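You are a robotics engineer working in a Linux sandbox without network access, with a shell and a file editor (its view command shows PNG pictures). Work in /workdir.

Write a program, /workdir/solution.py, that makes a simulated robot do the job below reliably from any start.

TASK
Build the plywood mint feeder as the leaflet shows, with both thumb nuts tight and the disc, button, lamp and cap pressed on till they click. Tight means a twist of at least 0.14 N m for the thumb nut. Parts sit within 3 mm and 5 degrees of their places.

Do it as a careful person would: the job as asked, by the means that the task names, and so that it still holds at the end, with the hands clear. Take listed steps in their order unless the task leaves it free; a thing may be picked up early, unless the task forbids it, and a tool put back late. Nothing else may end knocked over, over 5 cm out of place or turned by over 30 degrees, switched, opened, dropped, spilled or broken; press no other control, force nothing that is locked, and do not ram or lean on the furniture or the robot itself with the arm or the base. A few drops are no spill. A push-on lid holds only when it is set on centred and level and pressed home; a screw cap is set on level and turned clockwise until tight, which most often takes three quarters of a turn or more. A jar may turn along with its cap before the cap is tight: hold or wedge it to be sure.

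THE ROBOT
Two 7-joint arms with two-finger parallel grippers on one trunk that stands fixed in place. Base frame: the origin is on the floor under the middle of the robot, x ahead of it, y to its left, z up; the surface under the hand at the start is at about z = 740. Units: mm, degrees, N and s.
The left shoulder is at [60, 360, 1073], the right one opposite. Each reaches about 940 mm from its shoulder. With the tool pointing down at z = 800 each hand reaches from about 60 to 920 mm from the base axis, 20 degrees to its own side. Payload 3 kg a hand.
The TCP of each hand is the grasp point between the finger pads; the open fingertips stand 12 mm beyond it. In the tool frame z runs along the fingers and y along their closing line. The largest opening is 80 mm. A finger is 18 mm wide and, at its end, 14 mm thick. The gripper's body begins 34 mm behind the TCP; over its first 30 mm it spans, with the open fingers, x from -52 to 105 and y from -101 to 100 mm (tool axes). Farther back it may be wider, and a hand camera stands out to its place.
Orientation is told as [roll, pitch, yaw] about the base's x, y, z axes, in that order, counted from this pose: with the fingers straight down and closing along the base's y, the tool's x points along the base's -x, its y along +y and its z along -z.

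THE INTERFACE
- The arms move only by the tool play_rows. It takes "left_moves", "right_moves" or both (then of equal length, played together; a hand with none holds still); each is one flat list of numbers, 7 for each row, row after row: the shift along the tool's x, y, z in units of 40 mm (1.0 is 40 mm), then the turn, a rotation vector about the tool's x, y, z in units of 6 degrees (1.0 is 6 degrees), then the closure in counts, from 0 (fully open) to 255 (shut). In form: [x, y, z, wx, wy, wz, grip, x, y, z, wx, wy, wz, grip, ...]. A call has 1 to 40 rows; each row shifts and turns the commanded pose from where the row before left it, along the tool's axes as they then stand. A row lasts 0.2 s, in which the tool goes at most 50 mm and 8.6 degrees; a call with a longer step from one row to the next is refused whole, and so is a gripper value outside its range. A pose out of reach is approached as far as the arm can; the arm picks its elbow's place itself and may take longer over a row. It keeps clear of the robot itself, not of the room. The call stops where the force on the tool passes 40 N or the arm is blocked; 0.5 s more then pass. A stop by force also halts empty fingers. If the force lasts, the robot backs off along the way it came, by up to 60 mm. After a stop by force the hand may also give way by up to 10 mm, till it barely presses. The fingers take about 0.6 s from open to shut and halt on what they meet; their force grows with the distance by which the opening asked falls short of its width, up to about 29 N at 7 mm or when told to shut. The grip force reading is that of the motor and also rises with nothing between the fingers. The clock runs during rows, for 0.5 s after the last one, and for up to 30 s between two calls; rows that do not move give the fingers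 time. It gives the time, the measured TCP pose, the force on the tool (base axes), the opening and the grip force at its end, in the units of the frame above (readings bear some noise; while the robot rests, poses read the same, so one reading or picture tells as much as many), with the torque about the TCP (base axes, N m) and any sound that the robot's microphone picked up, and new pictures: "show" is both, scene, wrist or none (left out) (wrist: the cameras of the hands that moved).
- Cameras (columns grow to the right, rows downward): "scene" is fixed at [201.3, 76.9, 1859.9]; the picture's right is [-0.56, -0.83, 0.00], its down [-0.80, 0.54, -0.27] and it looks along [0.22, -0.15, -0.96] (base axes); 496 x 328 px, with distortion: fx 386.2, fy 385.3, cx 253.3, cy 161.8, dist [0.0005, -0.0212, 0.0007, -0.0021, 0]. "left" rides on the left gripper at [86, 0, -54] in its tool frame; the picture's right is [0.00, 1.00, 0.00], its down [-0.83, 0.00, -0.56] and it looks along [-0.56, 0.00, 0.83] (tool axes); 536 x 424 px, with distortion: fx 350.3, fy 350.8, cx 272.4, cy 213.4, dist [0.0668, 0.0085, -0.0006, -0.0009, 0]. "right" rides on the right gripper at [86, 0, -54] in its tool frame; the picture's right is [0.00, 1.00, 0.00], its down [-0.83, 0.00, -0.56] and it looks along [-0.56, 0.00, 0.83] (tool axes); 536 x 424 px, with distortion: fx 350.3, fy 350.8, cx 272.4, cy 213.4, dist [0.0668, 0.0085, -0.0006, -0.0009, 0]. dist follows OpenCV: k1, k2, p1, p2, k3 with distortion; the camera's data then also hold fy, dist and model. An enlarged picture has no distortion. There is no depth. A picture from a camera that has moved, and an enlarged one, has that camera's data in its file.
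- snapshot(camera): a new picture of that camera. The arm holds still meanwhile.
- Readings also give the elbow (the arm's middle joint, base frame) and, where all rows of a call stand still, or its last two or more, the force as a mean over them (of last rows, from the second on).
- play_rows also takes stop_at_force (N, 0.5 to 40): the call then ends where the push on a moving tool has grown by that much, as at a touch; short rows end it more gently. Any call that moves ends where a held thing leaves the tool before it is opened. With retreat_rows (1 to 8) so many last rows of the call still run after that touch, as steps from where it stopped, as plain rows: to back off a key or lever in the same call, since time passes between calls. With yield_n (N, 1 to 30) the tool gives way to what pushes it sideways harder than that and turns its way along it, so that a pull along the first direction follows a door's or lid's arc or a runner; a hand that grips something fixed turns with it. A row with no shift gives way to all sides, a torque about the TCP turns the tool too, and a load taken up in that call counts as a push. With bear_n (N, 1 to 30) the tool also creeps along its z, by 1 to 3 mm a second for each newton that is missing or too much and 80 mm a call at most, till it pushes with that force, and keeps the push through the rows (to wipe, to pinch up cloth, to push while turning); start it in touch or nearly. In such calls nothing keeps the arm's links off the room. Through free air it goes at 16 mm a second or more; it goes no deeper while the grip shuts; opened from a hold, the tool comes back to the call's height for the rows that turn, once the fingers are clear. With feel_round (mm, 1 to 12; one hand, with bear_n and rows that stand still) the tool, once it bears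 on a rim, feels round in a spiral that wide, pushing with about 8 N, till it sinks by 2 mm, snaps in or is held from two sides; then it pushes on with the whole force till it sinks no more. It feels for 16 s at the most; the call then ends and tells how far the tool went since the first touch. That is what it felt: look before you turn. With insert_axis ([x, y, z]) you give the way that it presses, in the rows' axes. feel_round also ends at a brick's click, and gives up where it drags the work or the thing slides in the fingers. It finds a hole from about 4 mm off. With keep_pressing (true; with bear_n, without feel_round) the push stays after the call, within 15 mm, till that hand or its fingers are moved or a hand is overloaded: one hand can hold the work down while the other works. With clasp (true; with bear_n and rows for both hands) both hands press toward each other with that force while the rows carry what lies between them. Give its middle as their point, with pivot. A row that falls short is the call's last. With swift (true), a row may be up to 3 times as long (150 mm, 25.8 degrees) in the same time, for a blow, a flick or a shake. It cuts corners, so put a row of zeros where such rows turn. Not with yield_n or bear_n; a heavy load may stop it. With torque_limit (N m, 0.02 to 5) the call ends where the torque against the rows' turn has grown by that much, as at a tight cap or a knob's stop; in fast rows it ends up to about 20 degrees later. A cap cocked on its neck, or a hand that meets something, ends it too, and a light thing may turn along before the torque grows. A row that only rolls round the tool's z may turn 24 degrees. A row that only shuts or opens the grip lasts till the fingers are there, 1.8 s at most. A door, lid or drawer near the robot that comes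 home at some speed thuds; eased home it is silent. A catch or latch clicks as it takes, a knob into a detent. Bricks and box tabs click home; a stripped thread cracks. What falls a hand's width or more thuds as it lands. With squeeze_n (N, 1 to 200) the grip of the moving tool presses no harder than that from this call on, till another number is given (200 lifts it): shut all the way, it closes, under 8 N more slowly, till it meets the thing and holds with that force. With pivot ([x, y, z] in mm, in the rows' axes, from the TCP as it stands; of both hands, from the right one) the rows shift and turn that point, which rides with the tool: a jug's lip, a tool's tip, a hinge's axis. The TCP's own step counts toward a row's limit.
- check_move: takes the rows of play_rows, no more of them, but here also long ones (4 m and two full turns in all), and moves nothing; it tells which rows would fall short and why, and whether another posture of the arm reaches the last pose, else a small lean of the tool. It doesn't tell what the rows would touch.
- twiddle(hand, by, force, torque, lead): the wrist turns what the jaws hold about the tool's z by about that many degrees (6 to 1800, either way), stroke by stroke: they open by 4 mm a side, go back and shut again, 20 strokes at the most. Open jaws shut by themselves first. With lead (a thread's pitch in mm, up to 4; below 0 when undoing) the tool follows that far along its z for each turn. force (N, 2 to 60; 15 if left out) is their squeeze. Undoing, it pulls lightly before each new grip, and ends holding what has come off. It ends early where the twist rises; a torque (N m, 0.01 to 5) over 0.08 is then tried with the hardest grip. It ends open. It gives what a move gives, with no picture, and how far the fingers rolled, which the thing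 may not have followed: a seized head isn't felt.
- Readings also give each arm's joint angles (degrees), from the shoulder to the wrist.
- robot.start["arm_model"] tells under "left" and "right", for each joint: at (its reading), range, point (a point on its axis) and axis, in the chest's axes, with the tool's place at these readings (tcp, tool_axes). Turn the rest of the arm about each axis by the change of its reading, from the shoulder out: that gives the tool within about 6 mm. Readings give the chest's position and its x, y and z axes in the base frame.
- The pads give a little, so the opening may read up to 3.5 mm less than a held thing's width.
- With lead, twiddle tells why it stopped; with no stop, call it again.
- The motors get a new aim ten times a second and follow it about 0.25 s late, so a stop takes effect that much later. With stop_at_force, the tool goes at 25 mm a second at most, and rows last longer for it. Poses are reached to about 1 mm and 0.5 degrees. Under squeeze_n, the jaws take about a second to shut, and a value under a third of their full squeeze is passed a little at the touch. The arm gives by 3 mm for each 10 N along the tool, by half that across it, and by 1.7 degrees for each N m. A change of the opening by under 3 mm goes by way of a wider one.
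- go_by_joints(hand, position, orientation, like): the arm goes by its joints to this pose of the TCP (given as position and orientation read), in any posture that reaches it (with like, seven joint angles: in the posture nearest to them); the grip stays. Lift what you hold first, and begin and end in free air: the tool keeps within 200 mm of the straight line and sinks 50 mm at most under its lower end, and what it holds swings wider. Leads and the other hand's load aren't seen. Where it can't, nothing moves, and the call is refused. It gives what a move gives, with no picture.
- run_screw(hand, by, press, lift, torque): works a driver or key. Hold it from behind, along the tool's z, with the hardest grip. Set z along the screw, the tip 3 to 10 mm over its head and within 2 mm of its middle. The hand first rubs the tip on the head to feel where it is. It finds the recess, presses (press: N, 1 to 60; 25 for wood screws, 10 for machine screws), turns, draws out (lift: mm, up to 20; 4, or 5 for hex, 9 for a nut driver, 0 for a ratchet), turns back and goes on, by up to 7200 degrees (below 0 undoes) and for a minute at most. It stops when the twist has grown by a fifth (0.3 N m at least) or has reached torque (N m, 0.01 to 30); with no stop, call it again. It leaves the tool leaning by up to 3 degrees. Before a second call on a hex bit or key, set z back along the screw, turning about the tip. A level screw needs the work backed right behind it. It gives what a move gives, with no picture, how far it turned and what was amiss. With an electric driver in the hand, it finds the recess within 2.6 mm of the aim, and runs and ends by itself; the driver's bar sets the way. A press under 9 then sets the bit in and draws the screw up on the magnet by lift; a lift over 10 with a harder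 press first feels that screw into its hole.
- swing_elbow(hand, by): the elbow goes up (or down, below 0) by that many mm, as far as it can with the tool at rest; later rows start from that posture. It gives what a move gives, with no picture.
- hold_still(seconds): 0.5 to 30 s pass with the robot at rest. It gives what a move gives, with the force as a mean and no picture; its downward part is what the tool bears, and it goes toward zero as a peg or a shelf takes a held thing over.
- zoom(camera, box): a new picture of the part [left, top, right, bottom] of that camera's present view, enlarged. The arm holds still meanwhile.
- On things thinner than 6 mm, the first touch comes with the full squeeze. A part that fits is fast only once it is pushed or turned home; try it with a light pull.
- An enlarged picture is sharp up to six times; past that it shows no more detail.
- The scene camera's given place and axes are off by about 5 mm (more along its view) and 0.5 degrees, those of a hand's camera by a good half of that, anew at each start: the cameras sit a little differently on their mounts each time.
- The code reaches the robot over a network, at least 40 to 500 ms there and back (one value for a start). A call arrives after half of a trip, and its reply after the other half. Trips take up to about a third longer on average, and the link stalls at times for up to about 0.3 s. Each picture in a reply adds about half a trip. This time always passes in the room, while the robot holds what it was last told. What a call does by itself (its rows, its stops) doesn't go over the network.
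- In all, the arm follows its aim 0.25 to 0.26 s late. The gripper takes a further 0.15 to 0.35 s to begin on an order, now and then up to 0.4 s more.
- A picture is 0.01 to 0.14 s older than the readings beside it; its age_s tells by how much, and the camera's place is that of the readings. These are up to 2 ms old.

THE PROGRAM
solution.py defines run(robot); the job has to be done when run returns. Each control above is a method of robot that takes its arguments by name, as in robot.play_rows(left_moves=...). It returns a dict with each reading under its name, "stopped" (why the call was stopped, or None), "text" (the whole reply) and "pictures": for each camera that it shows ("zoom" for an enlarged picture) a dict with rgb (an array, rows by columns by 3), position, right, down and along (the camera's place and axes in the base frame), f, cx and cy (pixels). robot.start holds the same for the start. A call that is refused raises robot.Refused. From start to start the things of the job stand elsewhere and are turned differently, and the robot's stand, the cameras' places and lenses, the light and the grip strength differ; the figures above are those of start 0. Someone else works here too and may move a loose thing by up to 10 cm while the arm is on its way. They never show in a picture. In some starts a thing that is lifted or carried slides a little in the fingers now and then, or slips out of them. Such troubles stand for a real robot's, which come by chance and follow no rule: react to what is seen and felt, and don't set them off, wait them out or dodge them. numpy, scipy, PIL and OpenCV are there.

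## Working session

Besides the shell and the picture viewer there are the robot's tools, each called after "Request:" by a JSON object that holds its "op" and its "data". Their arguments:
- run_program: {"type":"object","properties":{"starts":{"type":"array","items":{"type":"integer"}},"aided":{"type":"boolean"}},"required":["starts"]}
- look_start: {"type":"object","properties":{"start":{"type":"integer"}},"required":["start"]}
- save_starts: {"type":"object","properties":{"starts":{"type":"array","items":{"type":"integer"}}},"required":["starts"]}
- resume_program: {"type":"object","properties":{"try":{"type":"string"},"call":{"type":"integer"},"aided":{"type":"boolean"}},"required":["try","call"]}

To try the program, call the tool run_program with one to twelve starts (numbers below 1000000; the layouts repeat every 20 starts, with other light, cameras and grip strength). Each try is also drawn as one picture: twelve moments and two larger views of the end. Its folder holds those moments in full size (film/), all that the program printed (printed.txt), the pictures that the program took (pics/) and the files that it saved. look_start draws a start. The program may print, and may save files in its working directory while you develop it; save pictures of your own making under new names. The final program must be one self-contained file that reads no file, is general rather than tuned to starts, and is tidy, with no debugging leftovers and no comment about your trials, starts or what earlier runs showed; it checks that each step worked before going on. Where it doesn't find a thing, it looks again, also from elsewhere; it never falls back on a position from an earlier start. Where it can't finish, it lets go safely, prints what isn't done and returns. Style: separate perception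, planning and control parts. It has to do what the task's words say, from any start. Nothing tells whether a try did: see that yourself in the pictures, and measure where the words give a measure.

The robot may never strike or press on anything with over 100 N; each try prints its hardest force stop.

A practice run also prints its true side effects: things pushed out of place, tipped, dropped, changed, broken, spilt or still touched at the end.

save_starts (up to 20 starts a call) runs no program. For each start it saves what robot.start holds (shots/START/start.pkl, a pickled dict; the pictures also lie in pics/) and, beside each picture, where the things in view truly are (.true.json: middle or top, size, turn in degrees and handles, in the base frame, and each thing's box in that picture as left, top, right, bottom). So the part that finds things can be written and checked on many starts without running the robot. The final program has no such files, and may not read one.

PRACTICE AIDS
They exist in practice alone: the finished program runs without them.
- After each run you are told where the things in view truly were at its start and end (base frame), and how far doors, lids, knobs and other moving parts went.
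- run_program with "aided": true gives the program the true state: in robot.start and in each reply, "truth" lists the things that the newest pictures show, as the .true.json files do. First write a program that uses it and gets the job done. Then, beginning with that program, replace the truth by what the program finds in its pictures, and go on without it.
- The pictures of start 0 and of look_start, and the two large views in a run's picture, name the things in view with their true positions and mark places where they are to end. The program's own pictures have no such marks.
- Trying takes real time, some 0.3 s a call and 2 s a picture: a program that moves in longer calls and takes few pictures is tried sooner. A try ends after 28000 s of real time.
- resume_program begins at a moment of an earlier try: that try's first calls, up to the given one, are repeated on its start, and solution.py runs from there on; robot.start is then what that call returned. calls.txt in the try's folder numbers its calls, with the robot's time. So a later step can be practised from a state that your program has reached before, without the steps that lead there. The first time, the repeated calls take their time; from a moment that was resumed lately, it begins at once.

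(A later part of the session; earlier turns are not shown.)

```bash
cd /workdir && cat src/d_search.py
```

```text
# ======================================================================================
# Perception: finding things by colour and shape
# ======================================================================================

# The share of a thing's edges that proves it to be there, whatever its colours, if it shows from three sides.
UNMISTAKABLE = 0.6


def likeness(seen, expected, latitude=1.0):
    """From 0 to 1, how well colours match those expected, with allowance for light and shade."""
    power = np.einsum("...i,...i", expected, expected)
    product = np.einsum("...i,...i", seen, expected)
    light = np.maximum(product / power, 0.05)
    hue = (np.einsum("...i,...i", seen, seen) - product ** 2 / power) / (4 + 0.05 * light * np.sqrt(power)) ** 2
    return 1 / (1 + (hue / (2.5 * latitude) + (np.log(light) / 0.5) ** 2) ** 2)


def balance(camera, views):
    """Sets a camera's gains so that the commonest colour, which is the table's, reads as in the models."""
    pixels = np.vstack([view.smooth[::6, ::6].reshape(-1, 3) for view in views]) + 0.1
    commonest = max(pixels[::len(pixels) // 60], key=lambda colour: likeness(pixels, colour).sum())
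    typical = np.median(pixels[likeness(pixels, commonest) > 0.5], axis=0)
    camera.gain = np.float32(ALBEDO[MATERIAL["table"]] / typical)


class Table:
    """The height and the outline of the table, and the patches of it that were seen bare."""

    CELL = 5.0

    def __init__(self, views, height):
        self.height = height
        x, y = np.meshgrid(np.arange(0, 1200, self.CELL), np.arange(-1000, 1000, self.CELL), indexing="ij")
        self.cells = np.stack([x, y, np.full(x.shape, height)], -1)
        bare = np.zeros(x.shape, bool)
        for view in views:
            pixels = view.project(self.cells)
            bare |= view.inside(pixels) & (likeness(view.colours(pixels), ALBEDO[MATERIAL["table"]]) > 0.7)
        _, labels = cv2.connectedComponents(cv2.erode(np.uint8(bare), np.ones((3, 3))))
        largest = labels == np.bincount(labels[labels > 0]).argmax()
        self.sides = ConvexHull(self.cells[largest][:, :2]).equations - [0, 0, 1.5 * self.CELL]
        self.space = cv2.distanceTransform(np.uint8(bare), cv2.DIST_L2, 5) * self.CELL

    def holds(self, points, margin=0.0):
        return (points[:, :2] @ self.sides[:, :2].T + self.sides[:, 2]).max(1) < -margin


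class Evidence:
    """A view at half size, and how far the things known so far explain it.

    Leniency, from 0 to 1, is how far a pixel that nothing explains speaks for a thing of another colour.
    """

    # How far a pixel of any colour counts as explained: beyond the table, on print or a rim, and through a hole.
    BEYOND, BLURRED, THROUGH = 0.6, 0.8, 0.93

    def __init__(self, view, things, table, leniency=0.0):
        self.view, self.leniency = view, leniency
        self.size = (view.size + 1) // 2
        self.pixels = 2.0 * np.stack(np.meshgrid(*map(np.arange, self.size)), -1).reshape(-1, 2)
        everywhere = np.arange(len(self.pixels))
        self.depth, self.material, self.colour, owner = view.render(self.pixels, things)
        self.usable = ~self.grown(self.material == MATERIAL["hand"], 7)
        beyond = ~table.holds(self.meet(everywhere, table.height), 3) & (owner < 0)
        self.excused = np.select([beyond, self.material == MATERIAL["paper"]], [self.BEYOND, self.BLURRED])
        seen = (view.smooth[::2, ::2] * view.camera.gain).reshape(-1, 3)
        light = (seen.sum(1) / self.colour.sum(1))[self.usable & ~beyond]
        self.seen = seen / np.float32(np.median(light) if len(light) else 1)
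        # A colour other than plywood's is not excused where a known part should show.
        foreign = np.isin(owner, [k for k, thing in enumerate(things) if thing.kind in KIT])
        for name in ("wood", "cut"):
            foreign[foreign] = likeness(self.seen[foreign], ALBEDO[MATERIAL[name]]) < 0.3
        for k, thing in enumerate(things):
            if thing.kind in STANDS:
                self.excused[self.outline(thing) & (owner != k) & ~foreign] = self.THROUGH
        self.known = np.zeros(len(self.pixels), np.float32)
        self.explain(everywhere)

    def grown(self, mask, by):
        return cv2.dilate(np.uint8(mask).reshape(self.size[::-1]), np.ones((by, by))).ravel() > 0

    def meet(self, index, height):
        """Where the rays of some pixels come down to a height."""
        rays, eye = self.view.rays(self.pixels[index]), self.view.T[:3, 3]
        return eye + rays * ((height - eye[2]) / np.minimum(rays[:, 2], -0.05))[:, None]

    def outline(self, thing):
        corners = np.int32(np.clip(self.view.project(thing.cloud) / 2 + 0.5, -9999, 9999))
        return cv2.fillConvexPoly(np.zeros(self.size[::-1], np.uint8), cv2.convexHull(corners), 1).ravel() > 0

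    def explain(self, index):
        """Rates from 0 to 1 how well the models account for the colours of some pixels."""
        seen, colour = self.seen[index], self.colour[index]
        beside = np.take(self.colour, index + np.outer([1, -1], [1, self.size[0]]).reshape(4, 1), 0, mode="clip")
        doubtful = (abs(beside - colour).sum(2) > 60).any(0)
        doubtful |= (self.material[index] == MATERIAL["shade"]) & (seen.sum(1) < 150)
        latitude = np.where(self.material[index] == MATERIAL["table"], 0.3, 1)
        shadow = likeness(seen, 0.65 * colour, latitude) * np.where(self.material[index] == MATERIAL["grey"], 0.6, 0.9)
        excused = np.maximum(self.excused[index], np.where(doubtful, self.BLURRED, 0.25))
        self.known[index] = np.max([likeness(seen, colour, latitude), shadow, excused], axis=0)

    def cover(self, thing):
        """The pixels that a thing would cover, with its depth, material and colour there."""
        index = np.flatnonzero(self.grown(self.outline(thing), 3))
        depth, material, colour, owner = self.view.render(self.pixels[index], [thing])
        nearer = (owner == 0) & (depth < self.depth[index]) & self.usable[index]
        return index[nearer], depth[nearer], material[nearer], colour[nearer]

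    def gain(self, thing):
        """By how many pixels a thing would explain the view better, and how many it would cover.

        Wood on wood tells nothing and is left out.
        """
        index, _, material, colour = self.cover(thing)
        like = np.maximum(likeness(self.seen[index], colour), self.leniency * (1 - self.known[index]))
        telling = (material != MATERIAL["wood"]) | (self.material[index] != material)
        telling |= likeness(self.colour[index], colour) < 0.8
        return np.array([(like - self.known[index])[telling].sum(), telling.sum()])

    def add(self, thing):
        index, depth, material, colour = self.cover(thing)
        outline = self.outline(thing)
        self.excused[outline & (thing.kind in STANDS)] = self.THROUGH
        self.depth[index], self.material[index], self.colour[index] = depth, material, colour
        if thing.kind in KIT:
            self.excused[index] = self.BLURRED * (material == MATERIAL["paper"])
        self.explain(np.flatnonzero(self.grown(outline, 5)))


class Figure:
    """Coloured points that stand for a kind of thing.

    Given a way in which it rests, the figure has its lowest point at height 0; else it has its middle there.
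    """

    def __init__(self, kind, rest=None):
        free = rest is None
        thing = Thing(kind, np.eye(4) if free else rest)
        cloud, middle = thing.cloud, thing.middle
        self.kind, self.bulk = kind, thing.bulk
        self.T = shifted(thing.T, -np.r_[middle[:2], middle[2] if free else cloud[:, 2].min()])
        self.radius = norm(np.ptp(cloud, axis=0)[:2 + free]) / 2
        samples = []
        for solid in thing.solids:
            points, normals, side = solid.surface(max(np.sqrt(len(cloud)) / 6, 2.5))
            T = self.T @ solid.at
            material = np.where(side, MATERIAL[solid.side], MATERIAL[solid.face])
            samples.append(np.c_[apply(T, points), normals @ T[:3, :3].T, solid.areas(side), material])
        samples = np.vstack(samples)
        outside = samples[:, :3] + 0.4 * samples[:, 3:6]
        hidden = np.any([solid.holds(apply(inv(self.T @ solid.at), outside)) for solid in thing.solids], axis=0)
        samples = np.float32(np.random.default_rng(0).permutation(samples[~hidden & (free | (samples[:, 5] > -0.3))]))
        self.points, self.normals, self.areas = samples[:, :3], samples[:, 3:6], samples[:, 6]
        self.materials = samples[:, 7].astype(int)
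        self.colours = shaded(self.materials, self.normals[:, 2])

    def score(self, positions, turns, evidence, count):
        """For each position and rotation, how much better the figure would explain the views."""
        points, normals, areas = self.points[:count], self.normals[:count], self.areas[:count]
        turns = np.float32(turns.as_matrix())
        colours = shaded(self.materials[:count], turns[:, 2] @ normals.T)
        gain, covered = np.zeros((2, len(positions)))
        for e in evidence:
            view, T = e.view, np.float32(e.view.T)
            margin = -self.radius * view.focus[0] / norm(positions - T[:3, 3], axis=1)
            rows = np.flatnonzero(view.inside(view.project(positions), margin[:, None]))
            if not len(rows):
                continue
            to_view = turns[rows].transpose(0, 2, 1) @ T[:3, :3]
            local = points @ to_view + np.float32(apply(inv(T), positions[rows]))[:, None]
            depth = np.maximum(local[..., 2], 20)
            u, v = (np.rint((local[..., k] / depth * view.focus[k] + view.centre[k]) / 2).astype(int) for k in (0, 1))
            inside = (u >= 0) & (u < e.size[0]) & (v >= 0) & (v < e.size[1])
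            index = (v * e.size[0] + u) * inside
            size = np.maximum(-np.einsum("...i,...i", normals @ to_view, local), 0) * areas / depth ** 3
            size *= (inside & e.usable[index] & (depth < e.depth[index] + 3)) * view.focus[0] ** 2 / 4
            known = e.known[index]
            leniency = max(self.kind == "leaflet", e.leniency)
            like = np.maximum(likeness(e.seen[index], colours[rows]), leniency * (1 - known))
            gain[rows] += (size * (like - known)).sum(1)
            covered[rows] += size.sum(1)
        scale = self.areas.sum() / areas.sum()
        return gain * scale / np.sqrt(covered * scale + self.bulk / 8)

    def rate(self, places, evidence, count):
        """The scores of rows of x, y, z and yaw."""
        return self.score(places[:, :3], Rotation.from_euler("z", places[:, 3:], degrees=True), evidence, count)

    def seeds(self, e, heights, chance):
        """Places that put a point of the figure on an unexplained pixel of its colour."""
        weight = self.areas * (0.3 + np.maximum(self.normals[:, 2], 0))
        _, patch = cv2.connectedComponents(np.uint8((e.known < 0.5) & e.usable).reshape(e.size[::-1]))
        patch = patch.ravel()
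        share = (patch > 0) / np.sqrt(np.bincount(patch)[patch] + self.bulk / 8) + 1e-12
        index = chance.choice(len(patch), min(20 * np.count_nonzero(patch), 20000), p=share / share.sum())
        point = chance.choice(len(weight), len(index), p=weight / weight.sum())
        match = (likeness(e.seen[index], self.colours[point]) > 0.7) | (chance.random(len(index)) < e.leniency / 4)
        index, offset = index[match], self.points[point[match]]
        z, yaw = chance.choice(heights, len(index)), chance.uniform(-180, 180, len(index))
        turned = (offset[:, 0] + 1j * offset[:, 1]) * np.exp(1j * np.radians(yaw))
        return np.c_[e.meet(index, z + offset[:, 2])[:, :2] - np.c_[turned.real, turned.imag], z, yaw]

    def search(self, evidence, heights, allowed):
        """The best few places of the figure among those allowed, as pairs of a score and a thing."""
        chance = np.random.default_rng(0)
        places = np.vstack([self.seeds(e, heights, chance) for e in evidence])
        places = chance.permutation(places[allowed(places)])[:2500]
        scores = self.rate(places, evidence, 60) if len(places) else np.zeros(1)
        wander = np.array([3 + self.radius / 12, 3 + self.radius / 12, 0, 6 + 300 / self.radius])
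        found = []
        wanted = 8 if self.radius < 20 else 5
        for _ in range(9 + wanted):
            least = 0.3 * max((score for score, _ in found), default=0)
            if scores.max() <= least or sum(score > least for score, _ in found) >= wanted:
                break
            best = places[scores.argmax()]
            apart = norm(places[:, :3] - best[:3], axis=1) / (8 + self.radius / 4)
            apart += abs(wrap(places[:, 3] - best[3])) / 150
            share = 1.0
            while share > 0.15:
                tries = best + np.vstack([np.zeros(4), share * wander * chance.normal(size=(40, 4))])
                merit = self.rate(tries, evidence, 1200 if self.radius > 150 else 250)
                share *= 0.95 if merit.max() > max(merit[0], 0) * 1.01 + 0.1 else 0.55
                best, score = tries[merit.argmax()], max(merit.max(), 0)
            thing = Thing(self.kind, pose(*best) @ self.T)
            if self.radius < 50:
                gain, covered = sum(e.gain(thing) for e in evidence)
                score = max(gain, 0) / np.sqrt(covered + self.bulk / 8)
            scores[apart < (1 if score else 2.2)] = -np.inf
            found += [(score, thing)] if score else []
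        return found

    def climb(self, thing, evidence, floor):
        """The best pose, turned any way and not below a floor, that small steps from that of a thing lead to."""
        chance = np.random.default_rng(0)
        T = thing.T @ inv(self.T)
        position, turn = T[:3, 3], Rotation.from_matrix(T[:3, :3])
        wander = np.repeat([2 + self.radius / 20, 4 + 200 / self.radius], 3)
        share = 1.0
        while share > 0.12:
            steps = np.vstack([np.zeros(6), share * wander * chance.normal(size=(70, 6))])
            positions, turns = position + steps[:, :3], Rotation.from_rotvec(steps[:, 3:], degrees=True) * turn
            positions[:, 2] = np.maximum(positions[:, 2], floor - (turns.as_matrix()[:, 2] @ self.points.T).min(1))
            merit = self.score(positions, turns, evidence, 500)
            share *= 0.97 if merit.max() > max(merit[0], 0) * 1.005 + 0.05 else 0.6
            position, turn = positions[merit.argmax()], turns[merit.argmax()]
        return Thing(self.kind, frame(position, turn.as_matrix()) @ self.T)

    def turned_about(self, point, evidence):
        """The thing with its middle at a point, in the few unlike ways in which it best fits there."""
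        turns = Rotation.random(1500, random_state=0)
        scores = self.score(np.tile(point, (len(turns), 1)), turns, evidence, 150)
        found = []
        for k in np.argsort(-scores)[:60]:
            thing = Thing(self.kind, frame(point, turns[k].as_matrix()) @ self.T)
            if len(found) < 4 and all(angle_between(thing, other) > 45 for other in found):
                found.append(thing)
        return found


def angle_between(a, b):
    """By how much two poses of a thing are turned against each other, as far as that shows."""
    if a.kind in ROUND:
        return np.degrees(np.arccos(np.clip(a.T[:3, 2] @ b.T[:3, 2], -1, 1)))
    turns = (0, 180) if a.kind in TWO_FOLD else (0,)
    return min(norm(untwist(inv(a.T) @ b.T @ pose(yaw=turn))[3:]) for turn in turns)


def plainest(thing):
    """Of the poses that leave a thing looking the same, one with its top up and, if it is round, its x level."""
    T = thing.T
    if thing.kind in REVERSIBLE and T[2, 2] < 0:
        T = T @ pose(z=REVERSIBLE[thing.kind], roll=180)
    if thing.kind in ROUND:
        T = T @ pose(yaw=-np.degrees(np.arctan2(T[2, 0], T[2, 1])))
    return T


def same_pose(a, b):
    """Whether two poses of a thing are so alike that one edge fit serves for both."""
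    return angle_between(a, b) < 25 and norm(a.T[:3, 3] - b.T[:3, 3]) < 4 + a.radius / 6


def floors(kind, upright, table):
    """The heights at which a thing rests on the table or on its stand."""
    if not upright or kind not in STANDS:
        return table.height + np.zeros(1)
    return table.height + np.array([0, STANDS[kind]] if kind in RISERS else [STANDS[kind]])


class Finding:
    """A pose of a thing; its merit ranks it among others, and its match, up to 1, tells how sure it is."""

    def __init__(self, thing, score=0.0):
        self.thing = thing
        self.odds = 1.0 if thing.upright else 0.75 if thing.T[2, 2] > -0.5 else 0.45
        self.merit, self.match, self.gain, self.edges = score * self.odds, 0.0, 0.0, 0.0

    def refine(self, evidence, world, table, free=False):
        """Fits the thing to the edges in the views that show most of it; unless free, it keeps its rest."""
        thing = self.thing
        views = [e.view for e in sorted(evidence, key=lambda e: -(e.outline(thing) & e.usable).sum())[:3]]
        loose, turn = 1.5 + thing.radius / 50, 1.5 + 100 / thing.radius
        levels = floors(thing.kind, thing.upright, table)
        if free:
            fit(thing, views, world, (loose, loose, loose, 1.5 * turn, 1.5 * turn, 1.5 * turn),
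                frame(thing.middle, np.eye(3)))
            thing.T = plainest(thing)
        elif len(levels) > 1 and len(views) > 1 and thing.T[2, 3] < levels[1] + 1 and tilt_of(thing.T) < 0.1:
            fit(thing, views, world, (loose, loose, 8, 0, 0, turn))
            thing.T[2, 3] = levels[abs(levels - thing.T[2, 3]).argmin()]
        self.edges = fit(thing, views, world, (loose, loose, 0, 0, 0, turn))
        self.gain, covered = sum(e.gain(thing) for e in evidence)
        covered += thing.bulk / 8
        self.merit = self.gain / np.sqrt(covered) * (0.1 + self.edges) ** 2 * self.odds
        self.match = self.edges * np.sqrt(np.clip(4 * self.gain / covered, 0, 1))
        return self

    def rival(self, evidence):
        """The likeliest pose among those that are merely turned on the spot."""
        middle = pose(*self.thing.middle)
        turned = [Thing(self.thing.kind, middle @ pose(yaw=turn) @ inv(middle) @ self.thing.T)
                  for turn in (range(15, 360, 15) if self.thing.kind == "disc" else [180])]
        return Finding(max(turned, key=lambda thing: sum(e.gain(thing)[0] for e in evidence)))


def search(kind, evidence, world, table, near, reach, height):
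    """The likeliest poses of a thing that rests on the table, on its stand, on a known thing or at a given height."""
    tops = {round(thing.T[2, 3] + solid.high) for thing in world if tilt_of(thing.T) < 3
            for solid in thing.solids if solid.at[2, 2] == 1} if kind not in FURNITURE and not height else ()
    ground = cKDTree(np.vstack([np.zeros((1, 3))] + [thing.cloud for thing in world]))
    found = []
    for k, rest in enumerate(rests(kind)):
        levels = [height] if height else floors(kind, k == 0, table)

        def allowed(places):
            borne = np.isin(places[:, 2], levels) | (ground.query(places[:, :3], distance_upper_bound=4)[0] < 4)
            return borne & (norm(places[:, :2] - near[:2], axis=1) < reach) & table.holds(places)

        figure, own = Figure(kind, rest), []
        heights = levels if k == 0 and kind in RACKED else np.r_[np.repeat(levels, 1 + len(tops) // 6), list(tops)]
        for score, thing in sorted(figure.search(evidence, heights, allowed), key=lambda pair: -pair[0]):
            if not any(same_pose(thing, other.thing) for other in own):
                own.append(Finding(thing, score * 0.9 ** len(own)))
        found += own
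    return sorted(found, key=lambda finding: -finding.merit)


def find(kind, evidence, world, table, near=np.zeros(2), reach=np.inf, height=None):
    """The best supported finding of a thing of this kind; one without a match if there is none."""
    found = search(kind, evidence, world, table, near, reach, height)
    if not found:
        return Finding(Thing(kind, np.eye(4)))
    share, count = (0.5, 3) if found[0].thing.radius > 50 else (0.4, 8)
    short = [finding for finding in found if finding.merit >= share * found[0].merit][:count]
    best = max((finding.refine(evidence, world, table) for finding in short), key=lambda finding: finding.merit)
    if kind not in TWO_FOLD and not (kind in ROUND and abs(best.thing.T[2, 2]) > 0.9):
        best = max(best, best.rival(evidence).refine(evidence, world, table), key=lambda finding: finding.gain)
    return best


def rough_poses(kind, evidence, world, table, near, reach):
    """Where a thing might rest at any height up to that of the things round it, the likeliest first."""
    ground = np.vstack([[(*near[:2], table.height)], *(thing.cloud for thing in world if thing.kind != "leaflet")])
    top = ground[norm(ground[:, :2] - near[:2], axis=1) < reach + Thing(kind, np.eye(4)).radius, 2].max()

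    def allowed(places):
        return (norm(places[:, :2] - near[:2], axis=1) < reach) & table.holds(places)

    found = [pair for rest in rests(kind)
             for pair in Figure(kind, rest).search(evidence, np.arange(table.height, top + 8, 4), allowed)]
    return [thing for _, thing in sorted(found, key=lambda pair: -pair[0])]


def find_fallen(kind, evidence, world, table, near, reach, guesses):
    """The best supported finding of a thing that may also lean on others or lie near one of some guessed poses."""
    def rated(thing):
        gain, covered = sum(e.gain(thing) for e in evidence)
        return Finding(thing, gain / np.sqrt(covered + thing.bulk / 8))

    guessed = [Finding(Thing(kind, T)) for T in guesses]
    for finding in guessed:
        finding.match = fit(finding.thing, [e.view for e in evidence], world, (5, 5, 4, 4, 4, 6))
    guessed.sort(key=lambda finding: -finding.match)
    if guessed and len(evidence) > 2 and guessed[0].match > UNMISTAKABLE:
        return guessed[0]
    plain = find(kind, evidence, world, table, near, reach)
    starts = rough_poses(kind, evidence, world, table, near, reach)[:6] + [plain.thing] * int(plain.gain > 0)
    figure = Figure(kind)
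    found = [rated(figure.climb(thing, evidence, table.height)) for thing in starts]
    for best in sorted(found, key=lambda finding: -finding.merit)[:1]:
        found += [rated(figure.climb(thing, evidence, table.height))
                  for thing in figure.turned_about(best.thing.middle, evidence)]
    short = []
    for finding in sorted(found, key=lambda finding: -finding.merit):
        if len(short) < 5 and not any(same_pose(finding.thing, other.thing) for other in short):
            short.append(finding)
    best = max((finding.refine(evidence, world, table, True) for finding in short + guessed[:2]),
               key=lambda finding: finding.merit, default=plain)
    return best if best.merit > 1.25 * plain.merit else plain
```

```bash
cd /workdir && cat src/c_perception.py && cat src/b_models.py
```

```text
# ======================================================================================
# Perception: pictures, edge fitting and camera calibration
# ======================================================================================

DOWN = np.diag([-1.0, 1.0, -1.0, 1.0])
MOUNT = np.array([86.0, 0.0, -54.0])
ALBEDO = np.array([colour for colour, _ in COLOURS.values()], np.float32)
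UPRIGHT = np.array([share for _, share in COLOURS.values()], np.float32)


def shaded(material, level):
    """The colours of surfaces whose normals point upward by so much."""
    return ALBEDO[material] * (UPRIGHT[material] + (1 - UPRIGHT[material]) * np.clip(level, 0, 1))[..., None]


def tool_pose(reply, side):
    roll, pitch, yaw = reply[side + "_orientation"]
    return pose(*reply[side + "_position"], yaw, pitch, roll) @ DOWN


def picture_pose(picture):
    return frame(picture["position"], np.c_[picture["right"], picture["down"], picture["along"]])


class Camera:
    """A hand camera: its mount as told, and what calibration adds to it."""

    def __init__(self, start, side):
        self.lens = start["pictures"][side]
        tool = tool_pose(start, side)
        seen = inv(tool) @ picture_pose(self.lens)
        self.mount = frame(MOUNT, seen[:3, :3])
        self.offset = tool[:3, :3] @ (seen[:3, 3] - self.mount[:3, 3])
        self.error = np.zeros(6)
        self.gain = np.ones(3)


class View:
    """A picture without distortion, together with the hand that took it."""

    def __init__(self, picture, camera, width):
        self.camera, self.width = camera, width
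        self.focus = np.array([picture["f"], picture.get("fy", picture["f"])])
        self.centre = np.array([picture["cx"], picture["cy"]])
        self.raw = np.float32(picture["rgb"])
        self.size = np.array(self.raw.shape[1::-1])
        if "dist" in picture:
            dist, corner = np.array(picture["dist"]), norm(self.size / 2 / self.focus)
            given = np.vstack([np.c_[np.diag(self.focus), self.centre], UP])
            self.focus = self.focus * max(1, 1 + 0.8 * dist[0] * corner ** 2 + 0.8 * dist[1] * corner ** 4)
            wanted = np.vstack([np.c_[np.diag(self.focus), self.centre], UP])
            maps = cv2.initUndistortRectifyMap(given, dist, None, wanted, tuple(self.size), cv2.CV_32FC1)
            self.raw = cv2.remap(self.raw, *maps, cv2.INTER_CUBIC, borderMode=cv2.BORDER_REPLICATE)
        self.smooth = cv2.GaussianBlur(self.raw, (0, 0), 0.8)
        self.told = shifted(picture_pose(picture), -camera.offset)
        self.tool = self.told @ inv(camera.mount)

    @property
    def T(self):
        return self.told @ twist(self.camera.error)

    def project(self, points):
        local = apply(inv(self.T), points)
        return local[..., :2] / np.maximum(local[..., 2:], 1e-3) * self.focus + self.centre

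    def rays(self, pixels):
        """Rays of unit depth."""
        return np.c_[(pixels - self.centre) / self.focus, np.ones(len(pixels))] @ self.T[:3, :3].T

    def inside(self, pixels, margin=0.0):
        return ((pixels >= margin) & (pixels <= self.size - 1 - margin)).all(-1)

    def colours(self, pixels):
        pixels = np.float32(pixels)
        return self.camera.gain * cv2.remap(self.smooth, pixels[..., 0], pixels[..., 1], cv2.INTER_LINEAR,
                                            borderMode=cv2.BORDER_REPLICATE)

    def render(self, pixels, things):
        """Depth, material, colour and index of the thing that the models show at these pixels."""
        eye, rays = self.T[:3, 3], self.rays(pixels)
        depth = np.full(len(rays), 1e4)
        material = np.zeros(len(rays), int)
        level = np.ones(len(rays))
        owner = np.full(len(rays), -1)
        directions = unit(rays)
        for k, thing in enumerate([*things, hand_model(self.tool, self.width)]):
            to = thing.T[:3, 3] - eye
            near = np.flatnonzero(to @ to - (directions @ to) ** 2 < thing.radius ** 2)
            for solid in thing.solids if len(near) else ():
                T = thing.T @ solid.at
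                index, far, normal, side = solid.cast(apply(inv(T), eye), rays[near] @ T[:3, :3], depth[near])
                index = near[index]
                depth[index], owner[index], level[index] = far, k, normal @ T[2, :3]
                material[index] = np.where(side, MATERIAL[solid.side], MATERIAL[solid.face])
        return depth, material, shaded(material, level), owner


class Edges:
    """The edges that a thing should show in a view, and how the picture responds across each."""

    STEP = 0.5

    def __init__(self, view, thing, others, reach):
        self.view = view
        eye = view.T[:3, 3]
        scale = view.focus[0] / norm(thing.T[:3, 3] - eye)
        points, directions = [], []
        for solid in thing.solids:
            if solid.exact:
                step = max(4 / scale, thing.radius / 60)
                p, d = solid.edges(apply(inv(thing.T @ solid.at), eye), step)
                points.append(apply(solid.at, p))
                directions.append(d @ solid.at[:3, :3].T)
        points, directions = np.vstack(points), np.vstack(directions)
        world = apply(thing.T, points)
        pixels = view.project(world)
        along = view.project(apply(thing.T, points + 0.1 * directions)) - pixels
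        keep = view.inside(pixels, 4) & (norm(along, axis=1) > 0.015 * scale)
        points, world, pixels, across = points[keep], world[keep], pixels[keep], unit(along[keep])[:, ::-1] * [1, -1]
        depth = apply(inv(view.T), world)[:, 2]
        sides = np.vstack([pixels + k * across for k in (-1.3, 1.3, -0.2, 0.2)])
        far, material, colour, _ = (a.reshape(4, len(pixels), *a.shape[1:])
                                    for a in view.render(sides, [thing, *others]))
        weights, contrast = self.telling_colour(colour[0], colour[1])
        keep = ((far[2:].max(0) > depth - 0.7) & (far[2:].min(0) < depth + 0.7 + 2 / scale)
                & (material != MATERIAL["hand"]).all(0) & (contrast > 1.6))
        self.points, self.pixels, self.across = points[keep], pixels[keep], across[keep]
        self.materials = material[:2, keep].T
        self.weight = np.minimum(contrast[keep] / 6, 1)
        self.scale = view.focus[0] / depth[keep]
        self.half = int(min(reach * scale + 3, 120) / self.STEP)
        self.response = self.respond(weights[keep]) if keep.any() else np.zeros((0, 2 * self.half + 1))

    @staticmethod
    def telling_colour(first, second):
        """The mix of channels that tells two colours apart whatever the shade, and how well it does."""
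        spread = 16 * np.eye(3) + sum(0.04 * c[:, :, None] * c[:, None] + 0.001 * (c ** 2)[:, :, None] * np.eye(3)
                                      for c in (first, second))
        weights = np.linalg.solve(spread, (second - first)[..., None])[..., 0]
        contrast = (weights * (second - first)).sum(1)
        return weights / np.maximum(contrast, 1e-6)[:, None], np.sqrt(contrast)

    def respond(self, weights):
        s = np.arange(-self.half - 2, self.half + 3) * self.STEP
        line = self.pixels[:, None] + self.across[:, None] * s[:, None]
        profile = (self.view.colours(line) * weights[:, None]).sum(2)
        return (profile[:, 4:] - profile[:, :-4]) * self.view.inside(line[:, 2:-2], 1)

    def offsets(self, T):
        """How far across each edge the model moves if the thing is at T, in pixels."""
        return ((self.view.project(apply(T, self.points)) - self.pixels) * self.across).sum(1)

    def support(self, offsets, blur):
        """How well the picture shows edges at each row of offsets."""
        peaks = np.float32(np.clip(self.response / 0.3, 0, 1.5) ** 0.7)
        width = blur * np.median(self.scale) / self.STEP
        if width > 0.7:
            peaks = cv2.dilate(peaks, np.ones((1, 2 * int(width / 2) + 1)))
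            peaks = cv2.GaussianBlur(peaks, (2 * int(2 * width) + 1, 1), width / 1.5)
        column = np.clip(np.rint(offsets / self.STEP).astype(int) + self.half, 0, 2 * self.half)
        return peaks[np.arange(len(peaks)), column] @ self.weight

    def nearest(self, offsets, window):
        """The offsets of the edges found within a window round those given, and how clear each is, from 0 to 1."""
        s = (np.arange(2 * self.half + 1) - self.half) * self.STEP
        r = self.response
        peak = np.zeros(r.shape, bool)
        peak[:, 1:-1] = (r[:, 1:-1] >= r[:, :-2]) & (r[:, 1:-1] > r[:, 2:]) & (r[:, 1:-1] > 0.09)
        away = (s - offsets[:, None]) / window[:, None]
        merit = np.where(peak & (abs(away) < 1), r * (1 - 0.6 * away ** 2), 0)
        row, k = np.arange(len(r)), np.clip(merit.argmax(1), 1, len(s) - 2)
        a, b, c = r[row, k - 1], r[row, k], r[row, k + 1]
        between = np.clip(0.5 * (a - c) / np.minimum(a - 2 * b + c, -1e-6), -1, 1)
        return s[k] + self.STEP * between, np.minimum(b / 0.22, 1) * (merit.max(1) > 0)


def fit(thing, views, others, spread, about=None):
    """Moves a thing to where its edges are seen and returns the share of them that were found.

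    The spread tells how far it may be off in the six directions of the frame called about.
    """
    spread = np.maximum(np.array(spread, float), 1e-3)
    about = frame(thing.T[:3, 3], np.eye(3)) if about is None else about
    local = inv(about) @ thing.T
    lever = np.r_[1, 1, 1, np.radians([thing.radius + norm(local[:3, 3])] * 3)]
    chance = np.random.default_rng(0)
    x, quality = np.zeros(6), 0.0
    doubt = min(2.5 * norm(spread * lever), 30.0)

    def placed(v):
        return about @ twist(v) @ local

    for reach in [r for r in (doubt, doubt / 2, doubt / 5) if r > 1.2] + [1.2, 0.6]:
        thing.T = placed(x)
        sets = [e for e in (Edges(view, thing, others, reach) for view in views) if len(e.points) > 4]
        if not sets:
            return 0.0
        slopes = [np.stack([e.offsets(placed(x + 0.01 * d)) * 100 for d in np.eye(6)], 1) for e in sets]
        step = np.zeros(6)
        for share in (1, 0.4, 0.15) if reach > 0.6 else ():
            tries = step + chance.normal(size=(700, 6)) * spread * share * min(1.2, 2 * reach / doubt)
            tries[0] = step
            merit = sum(e.support(tries @ J.T, reach * share / 8) for e, J in zip(sets, slopes))
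            merit = merit / sum(e.weight.sum() for e in sets) - 0.006 * (((x + tries) / spread) ** 2).sum(1)
            step = tries[merit.argmax()]
        for window in (0.6, 0.4, 0.3):
            A, b = np.diag(spread ** -2), -x / spread ** 2
            found = 0.0
            for e, J in zip(sets, slopes):
                limit = np.maximum(window * e.scale, 1.5 + window)
                seen, clear = e.nearest(J @ step, limit)
                noise = np.maximum(0.05 * e.scale, 0.35)
                w = e.weight * clear / (noise ** 2 + (seen - J @ step) ** 2) * min(0.3, 60 / len(J))
                A, b = A + J.T @ (J * w[:, None]), b + J.T @ (seen * w)
                found += e.weight @ (clear * (abs(seen - J @ step) < np.maximum(0.3 * e.scale, 1.0)))
            step = np.linalg.solve(A, b)
        x = x + step
        quality = found / sum(e.weight.sum() for e in sets)
    thing.T = placed(x)
    return quality


def calibrate(sightings, world):
    """Finds the cameras' errors together with the poses of level things that they saw from several sides.

    The first thing keeps its height unless the pictures clearly gainsay it.
    """
    cameras = list({view.camera: 0 for _, view in sightings})
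    things = list({thing: 0 for thing, _ in sightings})
    poses = [thing.T for thing in things]
    x = np.r_[np.ravel([camera.error for camera in cameras]), np.zeros(4 * len(things))]
    prior = np.r_[np.tile([4, 4, 8, 0.4, 0.4, 0.4], len(cameras)), np.tile([20, 20, 10, 20], len(things))]
    free = np.ones((len(things), 4))

    def misfit(v):
        for k, camera in enumerate(cameras):
            camera.error = v[6 * k:6 * k + 6]
        for thing, T, (dx, dy, dz, turn) in zip(things, poses, v[6 * len(cameras):].reshape(-1, 4) * free):
            thing.T = shifted(T, (dx, dy, dz)) @ pose(yaw=turn)
        return np.concatenate([((e.offsets(thing.T) - seen) * e.weight * clear)[clear > 0]
                               for thing, e, seen, clear in matches] + [v / prior])

    for alone in (True, False):
        matches = []
        for thing, view in sightings:
            copy, others = Thing(thing.kind, thing.T), [other for other in world if other is not thing]
            if not alone or fit(copy, [view], others, (3, 3, 4, 0.3, 0.3, 1)) > 0.4:
                e = Edges(view, copy, others, 0.6)
                matches.append((thing, e, *e.nearest(np.zeros(len(e.points)), np.maximum(0.4 * e.scale, 1.5))))
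        x = least_squares(misfit, x, loss="soft_l1", f_scale=0.3, x_scale=prior).x
        misfit(x)
        free[0, 2] = abs(things[0].T[2, 3] - poses[0][2, 3]) > 4


# ======================================================================================
# Models of the parts, of the fixtures and of the hand
# ======================================================================================

# Colours of level surfaces once a picture is balanced on the table, and the share that upright ones keep.
COLOURS = {
    "table": ((68, 86, 104), 0.5),
    "wood": ((153, 128, 88), 0.54),
    "cut": ((64, 50, 37), 0.65),
    "white": ((155, 150, 141), 0.6),
    "paper": ((148, 145, 136), 1.0),
    "clear": ((100, 108, 114), 0.82),
    "black": ((42, 43, 45), 0.5),
    "grey": ((72, 73, 75), 0.45),
    "rack": ((48, 47, 47), 0.58),
    "steel": ((143, 138, 128), 0.65),
    "brass": ((150, 122, 50), 0.5),
    "blue": ((47, 56, 97), 0.62),
    "circuit": ((38, 66, 45), 0.5),
    "red": ((133, 48, 41), 0.58),
    "green": ((48, 103, 56), 0.65),
    "orange": ((163, 93, 40), 0.55),
    "slate": ((36, 44, 52), 0.5),
    "label": ((48, 53, 58), 0.5),
    "print": ((82, 86, 88), 0.5),
    "shade": ((30, 34, 40), 0.8),
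    "hand": ((25, 25, 25), 0.8),
}
MATERIAL = {name: k for k, name in enumerate(COLOURS)}
ALONG_X = frame((0, 0, 0), [[0, 0, 1], [1, 0, 0], [0, 1, 0]])
ALONG_Y = frame((0, 0, 0), [[1, 0, 0], [0, 0, -1], [0, 1, 0]])
LEAN = 27
SLOTS = [(x, y) for x in (-1, 1) for y in (-1, 1)]
PINS = [(30 * x, 13.5 * y) for x, y in SLOTS]
STUDS = [(26, -57), (26, 57)]


def ring(outer, inner, low, high, material, x=0.0, y=0.0, exact=True):
    holes = [circle(inner, x, y)] if inner else []
    return Solid(circle(outer, x, y), low, high, material, holes=holes, exact=exact)


def block(length, width, low, high, material, x=0.0, y=0.0, exact=True):
    return Solid(box(length, width, x, y), low, high, material, exact=exact)


def plywood(outline, low, high, holes=(), at=np.eye(4)):
    return Solid(outline, low, high, "wood", "cut", holes, at)


def base_solids():
    slots = [box(6.4, 20.4, 50 * x, 36 * y) for x, y in SLOTS]
    return [plywood(box(210, 150, corner=6), 0, 7, slots),
            plywood(box(210, 150, corner=6), 7, 12, slots + [circle(53.1, -10, -36), box(27.6, 49.7, -78, 0)]),
            *[ring(6, 0, 12, 17, "brass", x, y + 34, False) for x, y in PINS],
            *[ring(2.6, 0, 17, 22, "brass", x, y + 34, False) for x, y in PINS]]


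def deck_solids():
    holes = [box(6.4, 16.4, 50 * x, 32 * y) for x, y in SLOTS]
    holes += [circle(15.4, -10, 0), circle(24.5, -10, -36), circle(16.6, 73, -22), circle(16.6, 73, 22)]
    return [plywood(box(180, 144, corner=6), 0, 6, holes),
            ring(26.8, 17.7, 6, 6.3, "red", 73, -22), ring(26.8, 17.7, 6, 6.3, "green", 73, 22),
            *[ring(4.7, 0, 6, 45.2, "steel", x, y) for x, y in STUDS]]


def wall_solids():
    half = [(26, 9), (26, 0), (46, 0), (46, 9), (67, 9), (67, 86), (65, 88), (59, 88), (57.3, 86), (57.3, 73),
            (50.8, 73), (50.8, 86), (49, 88), (17, 88), (15.3, 86), (15.3, 70)]
    return [plywood(mirrored(half), -3, 3, [circle(30, 0, 40.5)], ALONG_X),
            *[block(5, 15, 88, 94, "wood", 0, y, False) for y in (-32, 32)]]


def brace_solids():
    half = [(46.75, 0), (46.75, 15), (53.25, 15), (53.25, 0), (65, 0), (65, 30)]
    return [plywood(mirrored(half), -3, 3, at=ALONG_Y)]


def plate_solids():
    half = [(46.5, -21), (46.5, -15), (62, -15), (62, 15), (46.5, 15), (46.5, 21)]
    return [plywood(mirrored(half), 0, 6, [box(41, 21)])]


def board_solids():
    return [Solid(box(68, 46), 0, 1.6, "circuit", holes=[circle(3.2, x, y) for x, y in PINS]),
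            block(15.8, 11.8, 1.6, 12, "steel", -28, 0), block(33.9, 8.5, 1.6, 5.6, "black", 10.1, -7.2),
            *[block(45.8, 2.6, 1.6, 9.8, "black", 2.2, y) for y in (-21, 21)],
            block(9.5, 4, 1.6, 6, "steel", -7, 6.6, False),
            *[ring(5.5, 0, 1.6, 8.7, "steel", x, 7.5, False) for x in (8, 16.6)]]


def battery_solids():
    return [Solid(box(26, 17.4, 0, 8.7, 1.5), -22.5, 19.3, "slate", at=ALONG_Y),
            Solid(box(45, 17.4, 1.5, 8.7, 1.5), -11.5, 11.5, "slate", at=ALONG_X),
            block(25.3, 8.8, 17, 17.5, "white", 0, -16.3), block(24, 34, 17, 17.5, "label", 0, 5.1, False),
            block(19, 9.5, 17.5, 17.6, "print", 0, 9, False),
            *[Solid(circle(size, x, 8.7), 20.5, 24.1, "steel", at=ALONG_Y) for size, x in ((7.6, 6.4), (6, -6.4))]]


def knob_solids(colour):
    return [ring(13.5, 0, 0, 1.3, "black", exact=False), ring(15.6, 0, 1.3, 18, "black"),
            ring(19.6, 0, 18, 20.9, "steel")] + {
        "red": [ring(15.8, 0, 20.9, 31.2, colour)],
        "green": [ring(15.8, 0, 20.9, 27.5, colour), ring(10, 0, 27.5, 32, colour, exact=False)]}[colour]


def riser_solids(spacing, length, height):
    return [block(spacing - 8, 12, 0, 4, "grey"),
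            *[block(8, length, 0, height, "grey", sign * spacing / 2) for sign in (-1, 1)],
            *[ring(6, 0, 4, 4.5, "steel", sign * (spacing / 2 - 10), exact=False) for sign in (-1, 1)]]


SOLIDS = {
    "base": base_solids(),
    "deck": deck_solids(),
    "wall": wall_solids(),
    "brace": brace_solids(),
    "plate": plate_solids(),
    "board": board_solids(),
    "button": knob_solids("red"),
    "lamp": knob_solids("green"),
    "dish": [ring(51.8, 0, 0, 3.2, "white"), ring(51.8, 45.9, 3.2, 20.1, "white")],
    "battery": battery_solids(),
    "servo": [block(39.2, 19.6, 0, 37.3, "blue"), block(52.9, 18.8, 26.6, 29.2, "blue"),
              ring(12.2, 0, 37.3, 41.8, "blue", -10), ring(5.7, 0, 41.8, 52, "brass", -10)],
    "disc": [plywood(circle(103.9), 0, 5, [circle(23.7, 36)]), ring(21.9, 0, 5, 16.9, "white")],
    "spacer": [ring(12.9, 5.8, 0, 25, "black")],
    "bridge": [plywood(box(40, 138, corner=3), 0, 6, [circle(28.7)] + [circle(5.7, 0, y) for _, y in STUDS])],
    "nut": [ring(12, 5.7, 0, 4, "brass", exact=False), ring(19.6, 5.7, 4, 14, "brass")],
    "tube": [ring(27.9, 25, 0, 85, "clear"), ring(34.9, 27.9, 24.4, 29.2, "white")],
    "cap": [ring(33.9, 28.5, 0, 8, "orange"), ring(33.9, 0, 8, 11.9, "orange")],
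    "leaflet": [Solid(box(3, 420, 1.5), 0, 300, "paper", at=pose(z=1, pitch=LEAN)), block(190, 420, 0, 2, "paper", 95)],
    "wall rack": [Solid(box(84, 119, corner=3), 0, 12, "rack")],
    "brace rack": [Solid(box(145, 74, corner=4), 0, 12, "rack")],
    "board riser": riser_solids(36, 34, 10),
    "plate riser": riser_solids(70, 34, 16),
    "deck riser": riser_solids(70, 100, 22),
    "bump": [block(18, 14, 0, 1, "hand", exact=False)],
    "holder": [Solid(box(74, 124, corner=3), 0, 30, "grey",
                     holes=[box(21.5, 41.5, 0, 25), circle(17, -22, -35), circle(17, 22, -35)]),
               block(70, 120, 0, 3.4, "shade", exact=False), block(74, 90, 0, 5, "grey", 0, -107),
               *[ring(5, 0, 5, 13, "grey", 22 * x, -110 + 21 * y, False) for x, y in SLOTS]],
}

FURNITURE = ("leaflet", "holder", "base", "board riser")
ROUND = ("dish", "button", "lamp", "spacer", "nut", "tube", "cap")
FLAT_SIDED = ("battery", "board", "plate", "bridge")
TWO_FOLD = ("wall", "brace", "plate", "bridge", "board riser")
# Parts that stand only in a rack, and parts that are the same upside down, with their heights.
RACKED = ("wall", "brace")
REVERSIBLE = {"plate": 6, "bridge": 6, "spacer": 25}
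# The heights of the racks and risers on which the kit holds some of its parts.
STANDS = {"wall": 3, "brace": 3, "board": 10, "plate": 16, "bridge": 16, "deck": 22}
# The riser under each flat part, and how it is turned against the part.
RISERS = {"board": ("board riser", 0), "plate": ("plate riser", 0), "bridge": ("plate riser", 90),
          "deck": ("deck riser", 0)}
# The ways in which a part can rest other than upright, as pitch and roll.
TUMBLED = {
    "dish": [(0, 180)],
    "battery": [(90, 0), (-90, 0), (0, 180)],
    "wall": [(90, 0)],
    "brace": [(0, 90)],
    "servo": [(0, 90), (0, -90)],
    "button": [(0, 85), (0, 180)],
    "lamp": [(0, 85)],
    "disc": [(0, 163)],
    "spacer": [(0, 90)],
    "nut": [(0, 90), (0, 180)],
    "tube": [(0, 94), (0, 180)],
    "cap": [(0, 90), (0, 180)],
}


# What stands on the table, from the large to the small, which is the order in which it is looked for.
KIT = {"leaflet": 1, "base": 1, "deck": 1, "holder": 1, "wall": 2, "disc": 1, "bridge": 1, "plate": 1, "brace": 2,
       "board": 1, "dish": 1, "cap": 1, "servo": 1, "tube": 1, "battery": 1, "nut": 2, "button": 1, "lamp": 1,
       "spacer": 2}


class Step:
    """A step of the leaflet.

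    The part has its seat on the base and is located by its mate.  It goes in by the depth called entry, on the
    way perhaps past a ledge, is pushed with the given forces if it has to be, and ends at rest, with a click or
    screwed down.
    """

    def __init__(self, kind, seat, mate, entry, end="rest", pushes=(8, 12), ledge=None):
        self.kind, self.seat, self.mate = kind, pose(*seat), mate
        self.entry, self.end, self.pushes, self.ledge = entry, end, pushes, ledge
        self.turns = range(0, 360, 30 if kind in ROUND else 180 if kind in TWO_FOLD else 360)


STEPS = [
    Step("dish", (-10, -36, 7), "base", 5),
    Step("battery", (-78, 0, 7), "base", 5),
    Step("board", (0, 34, 17), "base", 5),
    *[Step("wall", (x, 0, 3.5), "base", 9) for x in (50, -50)],
    *[Step("brace", (0, y, 61.5), "base", 30, pushes=(6, 8), ledge=15) for y in (54, -54)],
    Step("plate", (0, 0, 73.5), "base", 18),
    Step("servo", (0, 0, 53), "plate", 27, pushes=(6, 8)),
    Step("deck", (0, 0, 91.7), "base", 6),
    Step("button", (73, -22, 79.8), "deck", 18, "click", (6, 8)),
    Step("lamp", (73, 22, 79.8), "deck", 18, "click", (6, 8)),
    Step("disc", (-10, 0, 98.5), "servo", 8, "click", (8, 14, 20)),
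    *[Step("spacer", (x, y, 97.7), "deck", 39) for x, y in STUDS],
    Step("bridge", (26, 0, 122.5), "deck", 14),
    *[Step("nut", (x, y, 128.5), "deck", 9, "screw", (8,)) for x, y in STUDS],
    Step("tube", (26, 0, 104), "bridge", 25, pushes=(6, 8)),
    Step("cap", (26, 0, 181), "tube", 10, "click", (8, 14, 20)),
]
# How far above its seat a nut rests on the start of its thread.
THREAD = 4.8


def rests(kind):
    return [pose(pitch=pitch, roll=roll) for pitch, roll in [(0, 0), *TUMBLED.get(kind, ())]]


class Thing:
    """A part or a fixture, and where it is believed to be."""

    clouds = {}

    def __init__(self, kind, T, solids=None):
        self.kind, self.T = kind, T
        self.solids = solids or SOLIDS[kind]
        self.radius = max(norm(abs(solid.bounds).max(0)) + norm(solid.at[:3, 3]) for solid in self.solids)

    @property
    def shape(self):
        """Points on the surface, in the thing's own frame."""
        if self.kind not in self.clouds:
            self.clouds[self.kind] = np.vstack([apply(solid.at, solid.cloud(4.0)) for solid in self.solids])
        return self.clouds[self.kind]

    @property
    def cloud(self):
        return apply(self.T, self.shape)

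    @property
    def middle(self):
        cloud = self.cloud
        return (cloud.min(0) + cloud.max(0)) / 2

    @property
    def bulk(self):
        """About the area that the thing shows from any side."""
        return np.prod(np.ptp(self.shape, axis=0)) ** (2 / 3)

    @property
    def upright(self):
        return tilt_of(self.T) < 20


def joined(things):
    """One rigid thing made of several, with the kind and the pose of the first."""
    solids = []
    for thing in things:
        for solid in map(copy.copy, thing.solids):
            solid.at = inv(things[0].T) @ thing.T @ solid.at
            solids.append(solid)
    return Thing(things[0].kind, things[0].T, solids)


def hand_model(tool, width):
    """The fingers, for what they hide from the hand's camera."""
    solids = []
    for sign in (-1, 1):
        solids.append(block(19, 15, -7, 12.5, "hand", 0, sign * (width / 2 + 7), False))
        solids.append(block(23, 28, -40, -5, "hand", 0, sign * (width / 2 + 13.5), False))
    return Thing("hand", tool, solids)
```

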